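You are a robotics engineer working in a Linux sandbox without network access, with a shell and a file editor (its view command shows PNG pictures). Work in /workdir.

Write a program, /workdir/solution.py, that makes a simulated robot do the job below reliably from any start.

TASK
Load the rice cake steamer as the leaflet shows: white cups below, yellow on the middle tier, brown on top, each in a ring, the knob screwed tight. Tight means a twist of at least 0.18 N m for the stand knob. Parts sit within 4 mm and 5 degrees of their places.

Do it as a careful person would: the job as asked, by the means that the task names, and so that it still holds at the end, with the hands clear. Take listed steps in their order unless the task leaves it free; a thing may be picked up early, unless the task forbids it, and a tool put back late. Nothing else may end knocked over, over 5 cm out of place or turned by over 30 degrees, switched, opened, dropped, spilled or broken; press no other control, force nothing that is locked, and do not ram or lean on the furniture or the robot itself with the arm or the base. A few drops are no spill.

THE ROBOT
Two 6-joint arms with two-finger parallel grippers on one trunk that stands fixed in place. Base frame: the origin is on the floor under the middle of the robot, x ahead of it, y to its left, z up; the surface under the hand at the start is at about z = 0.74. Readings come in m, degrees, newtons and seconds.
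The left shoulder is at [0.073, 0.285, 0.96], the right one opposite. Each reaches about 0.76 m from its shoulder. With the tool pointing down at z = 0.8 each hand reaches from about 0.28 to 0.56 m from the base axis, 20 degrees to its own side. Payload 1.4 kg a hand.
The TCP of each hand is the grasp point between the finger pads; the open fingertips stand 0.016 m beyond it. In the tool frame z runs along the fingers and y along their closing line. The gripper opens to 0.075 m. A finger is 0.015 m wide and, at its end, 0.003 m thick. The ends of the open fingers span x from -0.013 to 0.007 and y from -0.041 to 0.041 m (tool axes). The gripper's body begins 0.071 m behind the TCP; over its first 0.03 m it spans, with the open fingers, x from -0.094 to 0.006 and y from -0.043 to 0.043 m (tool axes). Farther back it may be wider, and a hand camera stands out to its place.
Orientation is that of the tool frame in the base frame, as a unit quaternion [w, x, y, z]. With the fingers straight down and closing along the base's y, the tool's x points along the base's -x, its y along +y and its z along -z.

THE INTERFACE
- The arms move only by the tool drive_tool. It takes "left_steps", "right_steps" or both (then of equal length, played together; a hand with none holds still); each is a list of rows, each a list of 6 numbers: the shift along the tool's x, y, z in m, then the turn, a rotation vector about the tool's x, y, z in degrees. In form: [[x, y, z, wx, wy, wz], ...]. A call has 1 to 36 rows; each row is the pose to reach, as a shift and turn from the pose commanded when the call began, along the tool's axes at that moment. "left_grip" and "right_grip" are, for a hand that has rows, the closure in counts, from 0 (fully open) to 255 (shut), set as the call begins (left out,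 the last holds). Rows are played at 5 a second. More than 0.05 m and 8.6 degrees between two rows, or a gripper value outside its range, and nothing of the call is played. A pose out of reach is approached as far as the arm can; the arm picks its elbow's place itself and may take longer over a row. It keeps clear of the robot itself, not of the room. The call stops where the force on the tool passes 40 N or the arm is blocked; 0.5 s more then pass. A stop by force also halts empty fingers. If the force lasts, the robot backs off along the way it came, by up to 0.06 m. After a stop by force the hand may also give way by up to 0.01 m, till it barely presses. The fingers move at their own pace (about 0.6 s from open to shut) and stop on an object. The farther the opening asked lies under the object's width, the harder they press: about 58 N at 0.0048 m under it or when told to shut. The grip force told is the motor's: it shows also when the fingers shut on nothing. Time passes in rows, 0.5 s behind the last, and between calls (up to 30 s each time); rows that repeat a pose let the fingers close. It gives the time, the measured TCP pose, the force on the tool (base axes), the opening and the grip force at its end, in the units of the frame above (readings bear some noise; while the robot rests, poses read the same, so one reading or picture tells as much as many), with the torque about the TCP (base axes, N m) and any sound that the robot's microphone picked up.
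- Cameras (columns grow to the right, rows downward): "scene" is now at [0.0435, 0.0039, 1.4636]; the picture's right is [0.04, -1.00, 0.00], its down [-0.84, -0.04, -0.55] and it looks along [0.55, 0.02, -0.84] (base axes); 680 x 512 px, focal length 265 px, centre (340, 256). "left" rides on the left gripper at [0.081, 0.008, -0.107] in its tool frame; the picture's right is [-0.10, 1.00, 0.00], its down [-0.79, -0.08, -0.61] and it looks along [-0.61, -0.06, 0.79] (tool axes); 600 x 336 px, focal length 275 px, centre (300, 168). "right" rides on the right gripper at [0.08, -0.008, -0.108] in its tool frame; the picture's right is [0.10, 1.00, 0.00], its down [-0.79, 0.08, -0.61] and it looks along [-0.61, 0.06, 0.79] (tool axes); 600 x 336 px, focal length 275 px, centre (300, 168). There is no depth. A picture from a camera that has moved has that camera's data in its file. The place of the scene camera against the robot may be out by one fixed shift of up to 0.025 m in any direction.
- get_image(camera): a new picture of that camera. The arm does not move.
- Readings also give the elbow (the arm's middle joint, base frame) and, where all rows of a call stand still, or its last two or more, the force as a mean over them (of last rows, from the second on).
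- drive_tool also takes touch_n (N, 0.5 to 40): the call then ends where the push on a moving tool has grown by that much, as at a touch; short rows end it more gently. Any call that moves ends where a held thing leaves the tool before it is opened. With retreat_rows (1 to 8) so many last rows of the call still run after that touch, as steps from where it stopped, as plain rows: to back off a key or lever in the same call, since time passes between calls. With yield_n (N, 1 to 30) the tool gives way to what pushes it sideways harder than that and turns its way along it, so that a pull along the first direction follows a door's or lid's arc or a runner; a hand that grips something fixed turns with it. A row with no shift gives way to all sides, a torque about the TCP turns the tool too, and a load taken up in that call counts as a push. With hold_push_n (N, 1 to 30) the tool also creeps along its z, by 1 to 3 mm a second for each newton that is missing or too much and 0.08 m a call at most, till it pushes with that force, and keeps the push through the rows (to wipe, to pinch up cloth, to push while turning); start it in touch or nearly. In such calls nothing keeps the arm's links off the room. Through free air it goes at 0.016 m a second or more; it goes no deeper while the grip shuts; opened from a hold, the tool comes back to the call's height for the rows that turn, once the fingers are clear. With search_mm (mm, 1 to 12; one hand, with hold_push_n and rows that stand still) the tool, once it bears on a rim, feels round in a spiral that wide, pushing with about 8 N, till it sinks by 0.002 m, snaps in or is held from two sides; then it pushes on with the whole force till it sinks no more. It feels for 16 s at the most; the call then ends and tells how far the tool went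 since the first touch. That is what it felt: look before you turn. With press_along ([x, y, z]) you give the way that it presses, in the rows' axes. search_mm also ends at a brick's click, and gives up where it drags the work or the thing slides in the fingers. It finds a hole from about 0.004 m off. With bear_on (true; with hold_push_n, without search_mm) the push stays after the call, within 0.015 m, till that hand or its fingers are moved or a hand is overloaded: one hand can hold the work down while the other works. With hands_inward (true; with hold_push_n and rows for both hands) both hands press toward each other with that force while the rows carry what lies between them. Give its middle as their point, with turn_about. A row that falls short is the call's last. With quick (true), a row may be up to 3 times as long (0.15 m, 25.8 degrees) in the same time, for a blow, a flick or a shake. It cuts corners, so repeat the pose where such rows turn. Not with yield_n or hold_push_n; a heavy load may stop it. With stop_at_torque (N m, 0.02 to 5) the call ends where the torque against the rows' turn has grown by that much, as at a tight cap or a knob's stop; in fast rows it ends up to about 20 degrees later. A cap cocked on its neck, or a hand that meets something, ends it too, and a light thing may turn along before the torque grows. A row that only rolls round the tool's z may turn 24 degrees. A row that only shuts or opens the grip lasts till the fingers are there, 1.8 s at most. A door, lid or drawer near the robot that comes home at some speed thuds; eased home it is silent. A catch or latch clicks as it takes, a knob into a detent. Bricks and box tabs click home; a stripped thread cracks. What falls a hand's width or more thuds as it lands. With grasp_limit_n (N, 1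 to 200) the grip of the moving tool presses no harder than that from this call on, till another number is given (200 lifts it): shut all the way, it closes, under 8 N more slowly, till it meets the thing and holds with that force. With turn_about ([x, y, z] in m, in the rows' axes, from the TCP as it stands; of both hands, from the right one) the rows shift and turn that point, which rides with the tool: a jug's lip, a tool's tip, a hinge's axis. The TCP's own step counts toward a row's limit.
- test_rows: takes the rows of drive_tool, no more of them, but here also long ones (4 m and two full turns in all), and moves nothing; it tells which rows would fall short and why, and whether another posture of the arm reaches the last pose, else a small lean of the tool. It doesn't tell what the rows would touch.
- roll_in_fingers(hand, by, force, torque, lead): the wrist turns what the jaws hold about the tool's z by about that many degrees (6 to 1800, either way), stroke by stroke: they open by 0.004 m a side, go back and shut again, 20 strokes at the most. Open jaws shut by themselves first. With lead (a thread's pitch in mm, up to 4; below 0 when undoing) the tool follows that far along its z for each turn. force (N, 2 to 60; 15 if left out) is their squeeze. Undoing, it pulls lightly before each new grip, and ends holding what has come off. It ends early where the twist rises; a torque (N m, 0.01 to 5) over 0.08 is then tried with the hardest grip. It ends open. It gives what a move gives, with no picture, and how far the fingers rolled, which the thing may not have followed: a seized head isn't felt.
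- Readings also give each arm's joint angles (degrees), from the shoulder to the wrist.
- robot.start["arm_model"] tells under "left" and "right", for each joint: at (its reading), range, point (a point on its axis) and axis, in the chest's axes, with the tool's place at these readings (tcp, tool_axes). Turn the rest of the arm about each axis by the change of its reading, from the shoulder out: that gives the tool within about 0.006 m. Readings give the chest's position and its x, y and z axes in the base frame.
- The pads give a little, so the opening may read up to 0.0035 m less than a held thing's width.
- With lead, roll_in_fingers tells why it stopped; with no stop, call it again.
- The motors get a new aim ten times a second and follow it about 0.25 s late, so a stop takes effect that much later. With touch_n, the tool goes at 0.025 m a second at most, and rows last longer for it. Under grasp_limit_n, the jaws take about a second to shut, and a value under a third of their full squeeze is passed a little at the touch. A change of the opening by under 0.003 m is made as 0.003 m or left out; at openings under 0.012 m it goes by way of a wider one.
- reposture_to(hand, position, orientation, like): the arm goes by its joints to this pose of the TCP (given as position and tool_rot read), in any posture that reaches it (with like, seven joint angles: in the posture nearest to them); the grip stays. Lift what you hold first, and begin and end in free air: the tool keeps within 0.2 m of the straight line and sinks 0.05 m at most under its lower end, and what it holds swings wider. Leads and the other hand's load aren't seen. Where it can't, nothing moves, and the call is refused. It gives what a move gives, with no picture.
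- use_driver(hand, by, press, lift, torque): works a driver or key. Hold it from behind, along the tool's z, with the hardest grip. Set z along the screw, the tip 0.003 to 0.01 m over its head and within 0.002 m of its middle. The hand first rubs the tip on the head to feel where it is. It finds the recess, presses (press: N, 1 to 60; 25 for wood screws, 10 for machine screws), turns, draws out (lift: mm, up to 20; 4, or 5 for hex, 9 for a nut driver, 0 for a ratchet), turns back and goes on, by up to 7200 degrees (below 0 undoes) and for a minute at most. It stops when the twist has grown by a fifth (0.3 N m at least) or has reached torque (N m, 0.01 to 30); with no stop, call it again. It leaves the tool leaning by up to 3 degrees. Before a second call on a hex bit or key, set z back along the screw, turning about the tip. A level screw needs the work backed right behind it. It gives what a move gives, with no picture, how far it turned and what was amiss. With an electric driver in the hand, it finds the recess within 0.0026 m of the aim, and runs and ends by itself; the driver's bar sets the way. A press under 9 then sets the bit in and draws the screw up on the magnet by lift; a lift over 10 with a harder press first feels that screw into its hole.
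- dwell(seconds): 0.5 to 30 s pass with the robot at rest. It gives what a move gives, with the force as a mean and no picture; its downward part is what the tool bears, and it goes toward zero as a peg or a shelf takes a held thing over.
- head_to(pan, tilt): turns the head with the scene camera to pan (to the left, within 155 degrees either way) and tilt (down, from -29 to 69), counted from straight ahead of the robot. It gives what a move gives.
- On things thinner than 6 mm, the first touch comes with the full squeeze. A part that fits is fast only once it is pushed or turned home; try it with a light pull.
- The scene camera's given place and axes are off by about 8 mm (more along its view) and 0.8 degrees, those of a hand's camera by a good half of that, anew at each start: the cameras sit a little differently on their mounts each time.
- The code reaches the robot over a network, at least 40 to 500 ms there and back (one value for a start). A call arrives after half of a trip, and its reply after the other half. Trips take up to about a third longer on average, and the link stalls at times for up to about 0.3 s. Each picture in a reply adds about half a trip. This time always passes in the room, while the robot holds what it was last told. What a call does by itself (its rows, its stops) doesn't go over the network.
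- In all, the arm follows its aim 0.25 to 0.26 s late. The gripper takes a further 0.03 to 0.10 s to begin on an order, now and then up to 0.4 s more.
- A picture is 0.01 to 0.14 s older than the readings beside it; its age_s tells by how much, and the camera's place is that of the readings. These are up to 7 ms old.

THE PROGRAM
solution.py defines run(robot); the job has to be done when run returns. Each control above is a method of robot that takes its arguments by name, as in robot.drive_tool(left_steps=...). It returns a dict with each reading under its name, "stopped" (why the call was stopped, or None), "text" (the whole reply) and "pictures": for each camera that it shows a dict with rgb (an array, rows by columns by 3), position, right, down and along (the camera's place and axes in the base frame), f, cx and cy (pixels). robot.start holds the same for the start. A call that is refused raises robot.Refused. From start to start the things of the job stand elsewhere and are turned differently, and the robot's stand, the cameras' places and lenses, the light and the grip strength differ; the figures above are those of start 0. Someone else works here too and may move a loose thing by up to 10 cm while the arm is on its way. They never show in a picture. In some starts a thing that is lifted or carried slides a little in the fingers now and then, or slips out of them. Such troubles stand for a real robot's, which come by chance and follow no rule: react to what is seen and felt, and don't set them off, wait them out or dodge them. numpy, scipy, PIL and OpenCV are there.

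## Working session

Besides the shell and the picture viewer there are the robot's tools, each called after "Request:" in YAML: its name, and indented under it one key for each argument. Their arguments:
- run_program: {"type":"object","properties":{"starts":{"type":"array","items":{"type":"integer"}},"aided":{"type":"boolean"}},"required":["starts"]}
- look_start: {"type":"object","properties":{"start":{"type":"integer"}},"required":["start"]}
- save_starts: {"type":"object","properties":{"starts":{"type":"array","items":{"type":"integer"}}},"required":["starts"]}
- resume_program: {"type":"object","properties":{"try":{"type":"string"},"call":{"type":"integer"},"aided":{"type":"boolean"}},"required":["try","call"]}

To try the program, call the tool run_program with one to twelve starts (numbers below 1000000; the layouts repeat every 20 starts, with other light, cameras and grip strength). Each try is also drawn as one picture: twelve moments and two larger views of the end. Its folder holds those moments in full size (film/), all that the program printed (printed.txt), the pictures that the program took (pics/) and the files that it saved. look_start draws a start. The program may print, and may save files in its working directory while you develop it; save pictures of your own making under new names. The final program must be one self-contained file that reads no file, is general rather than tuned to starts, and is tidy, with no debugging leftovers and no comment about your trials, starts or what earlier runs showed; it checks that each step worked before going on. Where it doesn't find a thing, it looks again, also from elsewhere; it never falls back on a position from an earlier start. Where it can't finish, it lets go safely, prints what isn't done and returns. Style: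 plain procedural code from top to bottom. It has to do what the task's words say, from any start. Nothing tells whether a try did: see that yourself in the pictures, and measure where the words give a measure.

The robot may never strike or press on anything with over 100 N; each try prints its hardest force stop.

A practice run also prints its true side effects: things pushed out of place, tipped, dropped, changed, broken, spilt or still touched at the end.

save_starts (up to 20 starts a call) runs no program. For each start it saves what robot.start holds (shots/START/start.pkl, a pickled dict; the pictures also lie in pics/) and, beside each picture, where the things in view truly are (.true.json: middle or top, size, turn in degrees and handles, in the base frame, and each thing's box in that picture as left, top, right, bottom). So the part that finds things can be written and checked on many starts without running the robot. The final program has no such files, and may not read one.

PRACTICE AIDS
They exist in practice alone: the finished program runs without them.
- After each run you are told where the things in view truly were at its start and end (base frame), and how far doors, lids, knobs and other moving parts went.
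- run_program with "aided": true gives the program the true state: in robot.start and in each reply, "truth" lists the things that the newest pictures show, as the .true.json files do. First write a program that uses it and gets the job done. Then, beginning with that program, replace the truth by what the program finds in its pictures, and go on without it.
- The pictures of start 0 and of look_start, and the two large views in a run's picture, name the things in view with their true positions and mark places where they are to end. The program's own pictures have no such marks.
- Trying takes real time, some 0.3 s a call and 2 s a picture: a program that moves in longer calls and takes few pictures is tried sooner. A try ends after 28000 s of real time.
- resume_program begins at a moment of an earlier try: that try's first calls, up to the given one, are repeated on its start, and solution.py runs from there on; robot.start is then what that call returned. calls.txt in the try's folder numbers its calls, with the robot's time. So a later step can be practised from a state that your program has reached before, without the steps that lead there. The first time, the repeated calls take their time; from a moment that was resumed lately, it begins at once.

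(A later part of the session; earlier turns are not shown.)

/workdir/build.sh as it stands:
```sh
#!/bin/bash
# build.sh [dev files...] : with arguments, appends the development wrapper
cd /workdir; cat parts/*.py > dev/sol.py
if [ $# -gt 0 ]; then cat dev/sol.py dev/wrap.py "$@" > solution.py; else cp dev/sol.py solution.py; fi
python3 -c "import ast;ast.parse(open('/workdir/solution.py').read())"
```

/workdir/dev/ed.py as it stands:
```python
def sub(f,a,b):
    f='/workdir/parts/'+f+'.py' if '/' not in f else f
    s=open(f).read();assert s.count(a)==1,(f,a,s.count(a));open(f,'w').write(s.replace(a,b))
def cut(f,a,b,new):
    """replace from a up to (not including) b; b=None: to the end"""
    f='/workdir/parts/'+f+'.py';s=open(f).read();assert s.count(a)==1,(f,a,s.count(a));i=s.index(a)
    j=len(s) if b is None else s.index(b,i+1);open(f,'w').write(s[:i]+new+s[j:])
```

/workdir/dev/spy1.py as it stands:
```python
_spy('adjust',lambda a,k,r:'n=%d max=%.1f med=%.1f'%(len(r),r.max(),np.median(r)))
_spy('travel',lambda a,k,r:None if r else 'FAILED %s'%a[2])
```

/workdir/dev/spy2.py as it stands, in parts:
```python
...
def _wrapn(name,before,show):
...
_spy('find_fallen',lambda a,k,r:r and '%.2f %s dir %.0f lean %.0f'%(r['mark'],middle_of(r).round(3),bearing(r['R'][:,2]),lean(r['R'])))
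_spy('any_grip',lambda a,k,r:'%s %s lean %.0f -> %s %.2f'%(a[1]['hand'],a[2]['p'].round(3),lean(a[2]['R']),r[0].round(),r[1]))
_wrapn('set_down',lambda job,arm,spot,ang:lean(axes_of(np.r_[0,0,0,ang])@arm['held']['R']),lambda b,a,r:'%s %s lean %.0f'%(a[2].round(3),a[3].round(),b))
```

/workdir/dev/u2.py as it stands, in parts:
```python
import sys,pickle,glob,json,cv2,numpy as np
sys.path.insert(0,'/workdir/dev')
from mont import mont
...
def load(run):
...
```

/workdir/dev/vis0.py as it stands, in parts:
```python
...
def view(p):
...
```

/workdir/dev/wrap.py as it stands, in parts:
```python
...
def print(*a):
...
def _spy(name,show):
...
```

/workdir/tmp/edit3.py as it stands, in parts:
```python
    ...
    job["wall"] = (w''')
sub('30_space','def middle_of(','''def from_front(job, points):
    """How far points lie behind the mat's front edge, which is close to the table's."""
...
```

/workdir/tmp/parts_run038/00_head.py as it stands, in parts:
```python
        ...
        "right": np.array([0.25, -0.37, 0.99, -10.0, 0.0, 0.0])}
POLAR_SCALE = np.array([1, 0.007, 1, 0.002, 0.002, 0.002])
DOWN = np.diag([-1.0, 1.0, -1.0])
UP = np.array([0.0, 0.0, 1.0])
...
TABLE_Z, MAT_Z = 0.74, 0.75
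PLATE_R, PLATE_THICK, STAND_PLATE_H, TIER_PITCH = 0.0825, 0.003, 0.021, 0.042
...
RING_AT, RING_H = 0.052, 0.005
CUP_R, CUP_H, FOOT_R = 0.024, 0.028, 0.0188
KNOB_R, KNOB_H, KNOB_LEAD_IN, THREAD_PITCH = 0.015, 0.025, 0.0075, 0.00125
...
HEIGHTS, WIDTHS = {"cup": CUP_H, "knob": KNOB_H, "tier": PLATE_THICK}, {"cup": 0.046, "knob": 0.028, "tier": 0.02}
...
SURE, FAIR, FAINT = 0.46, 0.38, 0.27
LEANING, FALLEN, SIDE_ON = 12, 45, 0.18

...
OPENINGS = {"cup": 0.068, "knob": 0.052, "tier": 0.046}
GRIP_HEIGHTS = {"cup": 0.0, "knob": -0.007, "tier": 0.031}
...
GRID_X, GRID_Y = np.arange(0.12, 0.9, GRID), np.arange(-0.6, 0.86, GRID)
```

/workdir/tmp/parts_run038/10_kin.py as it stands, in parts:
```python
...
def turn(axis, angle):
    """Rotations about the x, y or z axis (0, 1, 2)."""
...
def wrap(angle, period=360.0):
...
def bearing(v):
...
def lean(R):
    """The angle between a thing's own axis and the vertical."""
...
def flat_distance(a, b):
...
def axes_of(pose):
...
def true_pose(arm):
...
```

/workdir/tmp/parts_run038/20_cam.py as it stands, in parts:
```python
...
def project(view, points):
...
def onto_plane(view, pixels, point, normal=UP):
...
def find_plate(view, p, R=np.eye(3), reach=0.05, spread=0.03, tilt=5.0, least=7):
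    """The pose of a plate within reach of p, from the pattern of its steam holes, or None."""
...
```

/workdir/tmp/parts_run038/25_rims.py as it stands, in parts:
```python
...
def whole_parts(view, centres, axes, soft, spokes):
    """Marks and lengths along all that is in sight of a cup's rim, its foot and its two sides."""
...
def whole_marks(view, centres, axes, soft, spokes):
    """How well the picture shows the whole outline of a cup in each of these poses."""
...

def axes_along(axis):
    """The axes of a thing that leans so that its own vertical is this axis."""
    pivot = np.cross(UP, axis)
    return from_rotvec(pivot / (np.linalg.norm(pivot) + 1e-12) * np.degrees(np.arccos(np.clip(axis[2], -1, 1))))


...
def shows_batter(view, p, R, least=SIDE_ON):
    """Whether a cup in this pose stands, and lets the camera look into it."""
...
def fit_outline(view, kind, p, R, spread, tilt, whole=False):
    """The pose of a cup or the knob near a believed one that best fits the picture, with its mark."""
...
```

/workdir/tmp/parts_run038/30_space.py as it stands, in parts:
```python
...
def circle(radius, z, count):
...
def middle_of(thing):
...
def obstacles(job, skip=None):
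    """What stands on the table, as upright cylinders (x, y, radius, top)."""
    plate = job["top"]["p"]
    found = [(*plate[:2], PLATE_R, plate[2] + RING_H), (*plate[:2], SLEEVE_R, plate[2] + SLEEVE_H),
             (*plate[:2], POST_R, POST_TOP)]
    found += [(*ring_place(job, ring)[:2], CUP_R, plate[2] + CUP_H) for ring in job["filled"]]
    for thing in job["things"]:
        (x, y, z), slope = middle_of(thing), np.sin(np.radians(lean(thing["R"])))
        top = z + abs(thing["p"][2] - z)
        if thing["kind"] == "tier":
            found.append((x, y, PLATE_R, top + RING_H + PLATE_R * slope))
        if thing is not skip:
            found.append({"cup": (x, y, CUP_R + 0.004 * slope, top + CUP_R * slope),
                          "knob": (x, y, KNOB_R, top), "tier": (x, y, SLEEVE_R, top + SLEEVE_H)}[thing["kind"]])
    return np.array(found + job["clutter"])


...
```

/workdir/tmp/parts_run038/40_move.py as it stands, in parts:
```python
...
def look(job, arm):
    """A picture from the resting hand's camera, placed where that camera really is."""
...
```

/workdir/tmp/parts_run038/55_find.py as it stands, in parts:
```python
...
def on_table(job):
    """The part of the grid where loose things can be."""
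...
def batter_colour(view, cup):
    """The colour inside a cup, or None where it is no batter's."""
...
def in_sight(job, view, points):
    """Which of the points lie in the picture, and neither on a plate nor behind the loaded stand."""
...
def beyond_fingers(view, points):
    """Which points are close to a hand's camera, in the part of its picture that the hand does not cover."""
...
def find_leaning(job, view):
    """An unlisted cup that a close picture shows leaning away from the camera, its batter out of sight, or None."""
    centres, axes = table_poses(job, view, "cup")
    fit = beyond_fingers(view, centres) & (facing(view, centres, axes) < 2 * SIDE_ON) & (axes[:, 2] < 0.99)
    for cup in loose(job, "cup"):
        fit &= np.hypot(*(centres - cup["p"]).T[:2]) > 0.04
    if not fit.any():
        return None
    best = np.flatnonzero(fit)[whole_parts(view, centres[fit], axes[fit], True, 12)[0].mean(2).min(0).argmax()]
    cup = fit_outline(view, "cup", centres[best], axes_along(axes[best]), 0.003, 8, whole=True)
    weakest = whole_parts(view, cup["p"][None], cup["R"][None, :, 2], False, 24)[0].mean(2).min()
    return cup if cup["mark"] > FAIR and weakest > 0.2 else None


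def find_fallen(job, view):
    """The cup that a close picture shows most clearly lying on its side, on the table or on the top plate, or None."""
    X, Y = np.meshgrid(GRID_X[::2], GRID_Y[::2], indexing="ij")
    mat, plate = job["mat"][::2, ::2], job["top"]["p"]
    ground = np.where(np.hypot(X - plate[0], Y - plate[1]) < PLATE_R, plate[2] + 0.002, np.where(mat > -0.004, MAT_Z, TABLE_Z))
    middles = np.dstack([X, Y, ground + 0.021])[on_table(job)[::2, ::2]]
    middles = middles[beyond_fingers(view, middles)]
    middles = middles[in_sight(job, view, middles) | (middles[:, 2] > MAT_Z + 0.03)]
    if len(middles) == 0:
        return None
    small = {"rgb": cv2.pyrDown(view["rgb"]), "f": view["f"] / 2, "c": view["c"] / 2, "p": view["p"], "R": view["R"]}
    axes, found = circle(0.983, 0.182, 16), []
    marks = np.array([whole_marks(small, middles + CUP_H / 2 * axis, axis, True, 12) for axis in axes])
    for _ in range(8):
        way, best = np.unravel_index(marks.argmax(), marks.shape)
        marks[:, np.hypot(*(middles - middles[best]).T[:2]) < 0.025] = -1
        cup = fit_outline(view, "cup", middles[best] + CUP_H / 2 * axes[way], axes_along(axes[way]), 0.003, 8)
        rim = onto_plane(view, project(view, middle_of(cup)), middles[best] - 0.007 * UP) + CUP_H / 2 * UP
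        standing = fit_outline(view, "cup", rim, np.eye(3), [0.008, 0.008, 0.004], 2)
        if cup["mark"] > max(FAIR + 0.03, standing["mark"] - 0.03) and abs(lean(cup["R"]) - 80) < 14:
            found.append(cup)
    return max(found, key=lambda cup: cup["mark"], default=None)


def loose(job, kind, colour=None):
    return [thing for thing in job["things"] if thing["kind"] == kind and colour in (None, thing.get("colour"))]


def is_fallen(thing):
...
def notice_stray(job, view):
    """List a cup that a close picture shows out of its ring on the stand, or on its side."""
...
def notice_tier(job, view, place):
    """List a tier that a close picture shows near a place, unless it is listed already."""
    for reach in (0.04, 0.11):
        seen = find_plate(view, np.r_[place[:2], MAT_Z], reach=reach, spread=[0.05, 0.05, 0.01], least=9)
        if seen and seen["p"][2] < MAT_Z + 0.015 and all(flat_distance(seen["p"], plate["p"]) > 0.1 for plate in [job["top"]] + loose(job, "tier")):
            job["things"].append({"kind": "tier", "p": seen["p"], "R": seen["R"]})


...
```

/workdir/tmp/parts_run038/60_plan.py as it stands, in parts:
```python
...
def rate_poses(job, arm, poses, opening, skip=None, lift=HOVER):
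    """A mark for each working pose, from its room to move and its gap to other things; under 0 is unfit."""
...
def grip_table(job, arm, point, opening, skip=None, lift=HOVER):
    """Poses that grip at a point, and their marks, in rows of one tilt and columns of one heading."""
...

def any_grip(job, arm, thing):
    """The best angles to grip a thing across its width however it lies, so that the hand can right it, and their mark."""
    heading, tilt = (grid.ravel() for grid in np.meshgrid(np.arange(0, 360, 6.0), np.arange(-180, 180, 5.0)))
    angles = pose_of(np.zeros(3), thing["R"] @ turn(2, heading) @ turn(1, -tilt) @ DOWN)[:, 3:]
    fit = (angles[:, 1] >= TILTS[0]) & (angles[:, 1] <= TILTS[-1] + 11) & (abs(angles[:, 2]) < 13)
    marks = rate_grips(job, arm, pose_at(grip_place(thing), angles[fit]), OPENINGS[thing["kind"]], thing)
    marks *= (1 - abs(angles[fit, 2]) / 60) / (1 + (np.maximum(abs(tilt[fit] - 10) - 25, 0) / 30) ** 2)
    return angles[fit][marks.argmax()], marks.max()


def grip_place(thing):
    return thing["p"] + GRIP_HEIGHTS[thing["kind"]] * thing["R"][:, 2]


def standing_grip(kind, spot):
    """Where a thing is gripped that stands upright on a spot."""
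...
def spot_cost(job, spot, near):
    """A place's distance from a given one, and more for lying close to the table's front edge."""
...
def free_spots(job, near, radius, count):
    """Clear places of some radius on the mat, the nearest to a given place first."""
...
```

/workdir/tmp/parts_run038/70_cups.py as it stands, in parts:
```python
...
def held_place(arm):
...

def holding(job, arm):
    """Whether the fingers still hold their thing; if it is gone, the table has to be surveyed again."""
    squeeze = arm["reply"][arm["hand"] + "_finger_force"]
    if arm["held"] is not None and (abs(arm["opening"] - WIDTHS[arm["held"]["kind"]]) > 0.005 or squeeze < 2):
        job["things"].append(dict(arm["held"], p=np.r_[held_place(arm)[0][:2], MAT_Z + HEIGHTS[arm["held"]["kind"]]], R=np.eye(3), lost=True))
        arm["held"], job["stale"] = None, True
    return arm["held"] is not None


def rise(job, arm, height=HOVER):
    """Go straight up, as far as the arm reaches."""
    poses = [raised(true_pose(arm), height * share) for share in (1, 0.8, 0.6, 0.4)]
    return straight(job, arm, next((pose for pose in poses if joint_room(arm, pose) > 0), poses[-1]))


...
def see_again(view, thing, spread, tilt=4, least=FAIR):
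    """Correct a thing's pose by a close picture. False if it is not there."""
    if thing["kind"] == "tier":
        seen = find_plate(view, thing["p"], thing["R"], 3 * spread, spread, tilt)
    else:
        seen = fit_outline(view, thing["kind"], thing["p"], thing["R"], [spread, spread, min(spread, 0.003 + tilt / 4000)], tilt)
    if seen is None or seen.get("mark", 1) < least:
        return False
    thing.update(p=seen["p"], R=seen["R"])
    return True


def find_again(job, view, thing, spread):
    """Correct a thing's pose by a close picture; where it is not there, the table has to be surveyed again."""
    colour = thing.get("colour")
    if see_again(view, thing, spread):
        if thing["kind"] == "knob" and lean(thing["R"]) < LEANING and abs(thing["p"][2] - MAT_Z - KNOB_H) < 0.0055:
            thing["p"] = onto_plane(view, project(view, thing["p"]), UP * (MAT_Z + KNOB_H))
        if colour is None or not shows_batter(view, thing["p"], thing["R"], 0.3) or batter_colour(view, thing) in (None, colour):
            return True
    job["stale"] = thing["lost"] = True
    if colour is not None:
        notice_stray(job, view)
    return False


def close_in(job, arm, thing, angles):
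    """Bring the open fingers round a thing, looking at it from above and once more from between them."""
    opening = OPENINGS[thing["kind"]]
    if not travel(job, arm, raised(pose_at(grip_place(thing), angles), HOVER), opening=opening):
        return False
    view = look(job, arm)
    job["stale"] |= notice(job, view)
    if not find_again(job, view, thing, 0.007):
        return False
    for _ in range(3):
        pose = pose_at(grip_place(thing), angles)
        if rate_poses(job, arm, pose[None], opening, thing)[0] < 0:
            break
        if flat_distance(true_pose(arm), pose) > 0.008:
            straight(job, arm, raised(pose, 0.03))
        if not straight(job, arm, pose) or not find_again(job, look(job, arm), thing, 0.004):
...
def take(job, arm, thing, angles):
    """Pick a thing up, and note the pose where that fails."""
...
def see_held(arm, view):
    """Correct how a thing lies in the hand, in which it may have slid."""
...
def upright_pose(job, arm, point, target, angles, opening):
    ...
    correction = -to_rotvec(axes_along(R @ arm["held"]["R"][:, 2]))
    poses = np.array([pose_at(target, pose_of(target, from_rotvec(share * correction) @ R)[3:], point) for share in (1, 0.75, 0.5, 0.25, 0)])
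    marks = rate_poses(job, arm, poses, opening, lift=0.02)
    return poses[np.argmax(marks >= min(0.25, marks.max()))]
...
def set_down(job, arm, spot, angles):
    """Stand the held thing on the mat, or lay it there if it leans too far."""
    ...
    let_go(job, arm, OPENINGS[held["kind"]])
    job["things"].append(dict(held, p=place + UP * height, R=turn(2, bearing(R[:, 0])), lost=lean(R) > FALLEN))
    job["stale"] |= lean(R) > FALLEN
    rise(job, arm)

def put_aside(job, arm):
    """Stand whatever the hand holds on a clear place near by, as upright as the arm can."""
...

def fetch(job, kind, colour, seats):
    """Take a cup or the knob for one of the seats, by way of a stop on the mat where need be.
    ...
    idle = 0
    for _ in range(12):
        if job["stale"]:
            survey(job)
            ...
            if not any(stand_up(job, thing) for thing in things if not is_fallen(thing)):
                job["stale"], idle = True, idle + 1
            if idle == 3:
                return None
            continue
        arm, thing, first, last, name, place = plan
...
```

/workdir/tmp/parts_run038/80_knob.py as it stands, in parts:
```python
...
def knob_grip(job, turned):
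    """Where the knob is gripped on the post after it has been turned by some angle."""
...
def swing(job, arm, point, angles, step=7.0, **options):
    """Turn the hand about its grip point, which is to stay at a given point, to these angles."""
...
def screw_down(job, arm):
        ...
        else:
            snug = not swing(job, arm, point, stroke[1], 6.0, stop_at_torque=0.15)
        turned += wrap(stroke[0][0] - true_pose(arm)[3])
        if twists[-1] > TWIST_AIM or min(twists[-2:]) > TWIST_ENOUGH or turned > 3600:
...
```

```bash
cd /workdir; python3 - <<'E'
import sys;sys.path.insert(0,'/workdir/dev')
from ed import *
cut('55_find','def find_fallen(job, view):','def loose(job','''def find_fallen(job, view):
    """The cup that a close picture shows most clearly on its side or upside down, on the table or the top plate, or None."""
    X, Y = np.meshgrid(GRID_X[::2], GRID_Y[::2], indexing="ij")
    mat, plate = job["mat"][::2, ::2], job["top"]["p"]
    ground = np.where(np.hypot(X - plate[0], Y - plate[1]) < PLATE_R, plate[2] + 0.002, np.where(mat > -0.004, MAT_Z, TABLE_Z))
    places = np.dstack([X, Y, ground + CUP_H / 2])[on_table(job)[::2, ::2]]
    places = places[beyond_fingers(view, places)]
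    places = places[in_sight(job, view, places + 0.007 * UP) | (places[:, 2] > MAT_Z + 0.025)]
    if len(places) == 0:
        return None
    small = {"rgb": cv2.pyrDown(view["rgb"]), "f": view["f"] / 2, "c": view["c"] / 2, "p": view["p"], "R": view["R"]}
    found = []
    for axes, lift, tries in ((circle(0.983, 0.182, 16), 0.007, 8), (circle(0.01, -1, 1), 0, 4)):
        rims = places + lift * UP + CUP_H / 2 * axes[:, None]
        marks = np.array([whole_marks(small, centres, axis, True, 12) for centres, axis in zip(rims, axes)])
        for _ in range(tries):
            way, best = np.unravel_index(marks.argmax(), marks.shape)
            marks[:, np.hypot(*(places - places[best]).T[:2]) < 0.025] = -1
            cup = fit_outline(view, "cup", rims[way, best], axes_along(axes[way]), 0.003, 8 if lift else 4)
            upright = onto_plane(view, project(view, middle_of(cup)), places[best]) + CUP_H / 2 * UP
            rim, foot, *sides = part_marks(view, cup)
            if cup["mark"] > FAIR and min(rim, foot, max(sides) - 0.1) > 0.25 and cup["R"][:, 2] @ axes[way] > 0.95:
                found += [cup] * bool(cup["mark"] > fit_outline(view, "cup", upright, np.eye(3), [0.008, 0.008, 0.004], 2)["mark"] - 0.03)
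    return max(found, key=lambda cup: cup["mark"], default=None)


''')
sub('55_find','''    weakest = whole_parts(view, cup["p"][None], cup["R"][None, :, 2], False, 24)[0].mean(2).min()
    return cup if cup["mark"] > FAIR and weakest > 0.2 else None
''','''    return cup if cup["mark"] > FAIR and part_marks(view, cup).min() > 0.2 else None
''')
sub('25_rims','''def axes_along(axis):''','''def part_marks(view, cup):
    """How well the picture shows a cup's rim, its foot and each of its sides."""
    return whole_parts(view, cup["p"][None], cup["R"][None, :, 2], False, 24)[0].mean((1, 2))


def axes_along(axis):''')
E
./build.sh; cd dev; cat > t80.py <<'E'
from u2 import *
from multiprocessing import Pool
D=pickle.load(open('../tmp/fallen.pkl','rb'))
def work(k):
    run,c,v,job,T,f=D[k];v=dict(v,rgb=v['rgb'].astype(np.float32))
    seen=[t for t in f if beyond_fingers(v,np.array([t['centre']]))[0]]
    cup=find_fallen(job,v)
    if cup is None: return 'miss' if seen else 'none',run,c,[t['tilt'] for t in seen]
    ok=any(np.linalg.norm(t['centre']-middle_of(cup))<0.012 and abs(t['tilt']-lean(cup['R']))<20 for t in f)
    return 'true' if ok else 'false',run,c,'%.2f lean %.0f'%(cup['mark'],lean(cup['R'])),middle_of(cup).round(2),part_marks(v,cup).round(2),[t['tilt'] for t in seen]
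if __name__=='__main__':
    with Pool(2) as p: R=p.map(work,range(len(D)))
    print({k:sum(r[0]==k for r in R) for k in ('true','miss','false','none')})
    for r in R:
        if r[0]=='false' or r[0]=='miss' and 180 in r[-1]: print(*r)
E
time OMP_NUM_THREADS=1 timeout 570 python3 t80.py
```

```text
{'true': 83, 'miss': 17, 'false': 3, 'none': 119}
false 034_start70 532 0.43 lean 170 [ 0.57 -0.23  0.77] [0.5  0.34 0.37 0.64] [79]
false 035_start85 411 0.47 lean 69 [0.42 0.19 0.88] [0.49 0.34 0.41 0.57] []
miss 036_start83 629 [180]
false 038_start87 370 0.42 lean 74 [0.38 0.2  0.88] [0.44 0.31 0.28 0.64] []
real	1m22.573s
user	2m40.022s
sys	0m2.027s
```

```bash
cd /workdir; python3 - <<'E'
import sys;sys.path.insert(0,'/workdir/dev')
from ed import *
# grips
sub('60_plan','''def grip_place(thing):
    return thing["p"] + GRIP_HEIGHTS[thing["kind"]] * thing["R"][:, 2]
''','''def crosswise_grip(job, arm, cup):
    """The best angles to grip a lying cup round its middle at any heading, from end to end if need be, and their mark."""
    poses, marks = grip_table(job, arm, middle_of(cup), OPENINGS["cup"], cup)
    skew = (axes_of(poses)[..., 1] @ cup["R"][:, 2]) ** 2
    marks *= 0.08 * (1 - 2 * skew * (1 - skew))
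    return poses.reshape(-1, 6)[marks.argmax(), 3:], marks.max()


def grip_place(thing):
    return thing["p"] + thing.get("grip", GRIP_HEIGHTS[thing["kind"]]) * thing["R"][:, 2]
''')
cut('70_cups','def holding(job, arm):','def rise(','''def holding(job, arm):
    """Whether the fingers still hold their thing; if it is gone, the table has to be surveyed again."""
    held, squeeze = arm["held"], arm["reply"][arm["hand"] + "_finger_force"]
    if held is not None and (squeeze < 2 or abs(arm["opening"] - WIDTHS[held["kind"]]) > (0.022 if "grip" in held else 0.005)):
        job["things"].append(dict(held, p=np.r_[held_place(arm)[0][:2], MAT_Z + HEIGHTS[held["kind"]]], R=np.eye(3), lost=True))
        arm["held"], job["stale"] = None, True
    return arm["held"] is not None


''')
cut('70_cups','def find_again(job','def close_in(','''def is_as_listed(job, view, cup):
    """Whether a cup holds the batter that it is listed with; a steel foot turned up looks much like white batter."""
    if not shows_batter(view, cup["p"], cup["R"], 0.3):
        return True
    fallen = find_fallen(job, view) if cup["colour"] == "white" and cup["mark"] < 0.6 else None
    return batter_colour(view, cup) in (None, cup["colour"]) and (fallen is None or flat_distance(fallen["p"], cup["p"]) > 0.03)


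def find_again(job, view, thing, spread):
    """Correct a thing's pose by a close picture; where it is not there, the table has to be surveyed again."""
    if see_again(view, thing, spread) and (thing["kind"] != "cup" or is_as_listed(job, view, thing)):
        if thing["kind"] == "knob" and lean(thing["R"]) < LEANING and abs(thing["p"][2] - MAT_Z - KNOB_H) < 0.0055:
            thing["p"] = onto_plane(view, project(view, thing["p"]), UP * (MAT_Z + KNOB_H))
        return True
    job["stale"] = thing["lost"] = True
    if thing["kind"] == "cup":
        notice_stray(job, view)
    return False


''')
sub('70_cups','''    thing.update(p=seen["p"], R=seen["R"])
    return True
''','''    thing.update(seen)
    return True
''')
sub('70_cups','''for share in (1, 0.75, 0.5, 0.25, 0)])
    marks = rate_poses(job, arm, poses, opening, lift=0.02)''','''for share in np.linspace(1, 0, 9)])
    marks = rate_poses(job, arm, poses, opening, lift=0.02)''')
sub('70_cups','''    job["things"].append(dict(held, p=place + UP * height, R=turn(2, bearing(R[:, 0])), lost=lean(R) > FALLEN))
''','''    job["things"].append({"kind": held["kind"], "colour": held.get("colour"), "p": place + UP * height,
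                          "R": turn(2, bearing(R[:, 0])), "lost": lean(R) > FALLEN})
''')
cut('70_cups','def put_aside(','def fetch(','''def put_aside(job, arm, near=None):
    """Stand whatever the hand holds on a clear place, near the hand or a given place, as upright as the arm can."""
    for _ in range(3):
        if not holding(job, arm):
            return
        kind, here, options = arm["held"]["kind"], true_pose(arm), []
        aim, radius = here if near is None else near, PLATE_R if kind == "tier" else CUP_R
        for spot in free_spots(job, aim, radius + 0.015 * (near is not None), 100) or free_spots(job, aim, radius, 100):
            poses, marks = grip_table(job, arm, standing_grip(kind, spot), OPENINGS[kind])
            leans = np.degrees(np.arccos(np.clip(axes_of(poses)[..., 2, :] @ arm["held"]["R"][:, 2], -1, 1)))
            worth = np.where(marks > 0.05, np.minimum(marks, 0.5) - leans / 50 - abs(wrap(poses[..., 3] - here[3])) / 2000, -np.inf)
            options.append((worth.max() - spot_cost(job, spot, aim), spot, poses.reshape(-1, 6)[worth.argmax(), 3:]))
        worth, spot, angles = max(options, key=lambda option: option[0], default=(-np.inf, None, None))
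        if worth > -np.inf:
            set_down(job, arm, spot, angles)


def best_hand(job, thing, grips=righting_grip):
    """The arm that can best grip a thing however it lies, with the angles and their mark."""
    return max(((arm, *grips(job, arm, thing)) for arm in job["arms"].values()), key=lambda option: option[2])


def stand_up(job, thing):
    """Stand a leaning or fallen thing upright on the mat, or take a step toward that. False if nothing can be done.

    The steps are to move a cup that is in the way, to turn a cup that is upside down onto its side,
    and to carry a lying one to where the arm has room for it.
    """
    thing.pop("grip", None)
    if lean(thing["R"]) > UPTURNED:
        thing["grip"] = -0.02
    mover, (arm, angles, mark) = thing, best_hand(job, thing)
    neighbours = [cup for cup in loose(job, "cup") if cup is not thing and flat_distance(cup["p"], thing["p"]) < 0.13]
    for cup in neighbours if mark < 0.08 else []:
        freed, move = best_hand(dict(job, things=[other for other in job["things"] if other is not cup]), thing)[2], best_hand(job, cup)
        if min(freed - 0.03, move[2]) > max(mark, 0):
            mover, (arm, angles), mark = cup, move[:2], min(freed - 0.03, move[2])
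    crosswise = best_hand(job, thing, crosswise_grip)
    if FALLEN < lean(thing["R"]) < UPTURNED and crosswise[2] > mark:
        mover, (arm, angles, mark), thing["grip"] = thing, crosswise, -CUP_H / 2
    if mark > 0 and take(job, arm, mover, angles):
        see_held(arm, look(job, arm))
        job["clutter"] = [(*thing["p"][:2], 0.09, TABLE_Z)] * (mover is not thing)
        put_aside(job, arm, WORKPLACE[arm["hand"]] if is_fallen(mover) else None)
        job["clutter"] = []
    return mark > 0


''')
sub('60_plan','def any_grip(','def righting_grip(')
sub('00_head','LEANING, FALLEN, SIDE_ON = 12, 45, 0.18','LEANING, FALLEN, UPTURNED, SIDE_ON = 12, 45, 135, 0.18')
sub('00_head','''POLAR_SCALE =''','''WORKPLACE = {"left": np.array([0.4, 0.15]), "right": np.array([0.4, -0.15])}
POLAR_SCALE =''')
sub('70_cups','''    for _ in range(12):
        if job["stale"]:''','''    for _ in range(20):
        if job["stale"]:''')
sub('70_cups','''                job["stale"], idle = True, idle + 1
''','''                job["stale"], idle = True, idle + 1
                for thing in things:
                    thing["lost"] = True
''')
# leaning tier
sub('55_find','''    """List a tier that a close picture shows near a place, unless it is listed already."""
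    for reach in (0.04, 0.11):
        seen = find_plate(view, np.r_[place[:2], MAT_Z], reach=reach, spread=[0.05, 0.05, 0.01], least=9)
        if seen and seen["p"][2] < MAT_Z + 0.015 and all(''','''    """List a tier that a close picture shows near a place, flat or leaning on something, unless it is listed already."""
    for reach, height, tilt in ((0.04, 0, 5), (0.11, 0, 5), (0.08, 0.02, 12)):
        seen = find_plate(view, np.r_[place[:2], MAT_Z + height], reach=reach, spread=[0.05, 0.05, 0.01], tilt=tilt, least=9)
        if seen and seen["p"][2] < MAT_Z + height + 0.015 and all(''')
sub('30_space','''            found.append((x, y, PLATE_R, top + RING_H + PLATE_R * slope))''','''            found.append((x, y, PLATE_R, top + RING_H + slope * (0.025 if thing is skip else PLATE_R)))''')
# knob
sub('80_knob','''            snug = not swing(job, arm, point, stroke[1], 6.0, stop_at_torque=0.15)
''','''            nearly_home = point[2] < knob_grip(job, np.inf)[2] + 0.001
            snug = not swing(job, arm, point, stroke[1], 6.0, stop_at_torque=0.15 if nearly_home else 0.3)
''')
sub('/workdir/dev/spy2.py',"_spy('any_grip',","_spy('crosswise_grip',lambda a,k,r:'%s -> %s %.3f'%(a[1]['hand'],r[0].round(),r[1]))\n_spy('righting_grip',")
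sub('/workdir/dev/spy2.py',"_wrapn('set_down',","best_hand.__defaults__=(righting_grip,)\n_wrapn('set_down',")
E
./build.sh dev/spy1.py dev/spy2.py dev/cap.py; grep -n '"mark"\]' parts/*.py | cut -c1-150 | head -30
```

```text
parts/55_find.py:88:    return sorted(found, key=lambda thing: -thing["mark"])
parts/55_find.py:107:    return cup if cup["mark"] > FAIR and part_marks(view, cup).min() > 0.2 else None
parts/55_find.py:131:            if cup["mark"] > FAIR and min(rim, foot, max(sides) - 0.1) > 0.25 and cup["R"][:, 2] @ axes[way] > 0.95:
parts/55_find.py:132:                found += [cup] * bool(cup["mark"] > fit_outline(view, "cup", upright, np.eye(3), [0.008, 0.008, 0.004], 2)["mark"
parts/55_find.py:133:    return max(found, key=lambda cup: cup["mark"], default=None)
parts/55_find.py:166:            if seen["mark"] > SURE and not near and not (kind == "knob" and loose(job, "knob")):
parts/55_find.py:169:            elif seen["mark"] > 0.6 and near and np.linalg.norm(seen["p"] - view["p"]) < 0.3:
parts/55_find.py:187:    strays = [cup for cup in find_loose(view, "cup", *stand_poses(job)) if cup["mark"] > SURE and cup["colour"] == colour
parts/70_cups.py:83:    fallen = find_fallen(job, view) if cup["colour"] == "white" and cup["mark"] < 0.6 else None
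parts/70_cups.py:299:    if cup["mark"] < FAIR or facing(view, rim, UP) > 0.87 or not in_picture(view, rim + circle(CUP_R, 0, 12), 0).all():
parts/80_knob.py:88:            if knob["mark"] > FAIR and np.linalg.norm(knob["p"] - top) < 0.004:
```

```bash
cd /workdir; ls; ls parts dev; wc -l parts/*; cat build.sh; cat dev/e15.py
```

```text
build.sh
dev
parts
pics
runs
shots
solution.py
start0
tmp
dev:
cap.py
crops.py
e1.py
e10.py
e11.py
e12.py
e13.py
e14.py
e15.py
e16.py
e2.py
e3.py
e4.py
e5.py
e6.py
e7.py
e8.py
e9.py
ed.py
explib.py
explore_all.py
fitpat.py
kin.py
kin2.py
layouts.py
mont.py
plot.py
seat.py
sol.py
spy1.py
spy2.py
t1.py
t10.py
t11.py
t12.py
t13.py
t14.py
t15.py
t16.py
t17.py
t18.py
t19.py
t2.py
t20.py
t21.py
t22.py
t23.py
t24.py
t25.py
t26.py
t27.py
t28.py
t29.py
t3.py
t30.py
t31.py
t32.py
t33.py
t34.py
t35.py
t36.py
t37.py
t38.py
t39.py
t4.py
t40.py
t41.py
t42.py
t43.py
t44.py
t45.py
t46.py
t47.py
t48.py
t5.py
t50.py
t51.py
t52.py
t53.py
t54.py
t55.py
t56.py
t57.py
t58.py
t59.py
t6.py
t60.py
t61.py
t62.py
t63.py
t64.py
t65.py
t66.py
t67.py
t68.py
t69.py
t7.py
t70.py
t71.py
t72.py
t73.py
t74.py
t75.py
t76.py
t77.py
t78.py
t79.py
t8.py
t80.py
t9.py
tr.py
truthlib.py
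u2.py
util.py
vis0.py
wrap.py

parts:
00_head.py
10_kin.py
20_cam.py
25_rims.py
30_space.py
40_move.py
50_calib.py
55_find.py
60_plan.py
70_cups.py
75_tiers.py
80_knob.py
90_run.py
    67 parts/00_head.py
   117 parts/10_kin.py
   194 parts/20_cam.py
   120 parts/25_rims.py
   177 parts/30_space.py
   243 parts/40_move.py
   172 parts/50_calib.py
   291 parts/55_find.py
   123 parts/60_plan.py
   341 parts/70_cups.py
    96 parts/75_tiers.py
   104 parts/80_knob.py
    32 parts/90_run.py
  2077 total
#!/bin/bash
# build.sh [dev files...] : with arguments, appends the development wrapper
cd /workdir; cat parts/*.py > dev/sol.py
if [ $# -gt 0 ]; then cat dev/sol.py dev/wrap.py "$@" > solution.py; else cp dev/sol.py solution.py; fi
python3 -c "import ast;ast.parse(open('/workdir/solution.py').read())"
_N=[0]
_so=shut_on
def shut_on(job,arm,thing):
    up=lean(thing['R'])<10
    ok=_so(job,arm,thing)
    if ok and up:
        _N[0]+=1
        if _N[0] in (1,3):
            pose=raised(true_pose(arm),0.03)
            for dt,ds in ((45,0),(-45,0),(0,35),(0,-35),(35,0),(-35,0),(25,0),(-25,0)) if _N[0]==1 else ((0,40),(0,-40),(-45,0),(45,0),(0,30),(0,-30),(30,0),(-30,0)):
                g=pose+[0,0,0,0,dt,ds]
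                if joint_room(arm,g)>0 and -40<g[4]<58: straight(job,arm,g);break
            drive(job,arm,[arm['aim']]*4,opening=0.07);grip(job,arm,30)
            T=[t for t in arm['reply'].get('truth',[]) if 'cup' in t['name'] and t['tilt']>5]
            print('drop',len(_LOG),[(t['centre'].__repr__(),t['tilt']) for t in T])
            return holding(job,arm)
    return ok
_CAP=1100
def dev_main(robot):
    job=new_job(robot)
    print('cal',find_steamer(job));print('filled',fill_rings(job))
```

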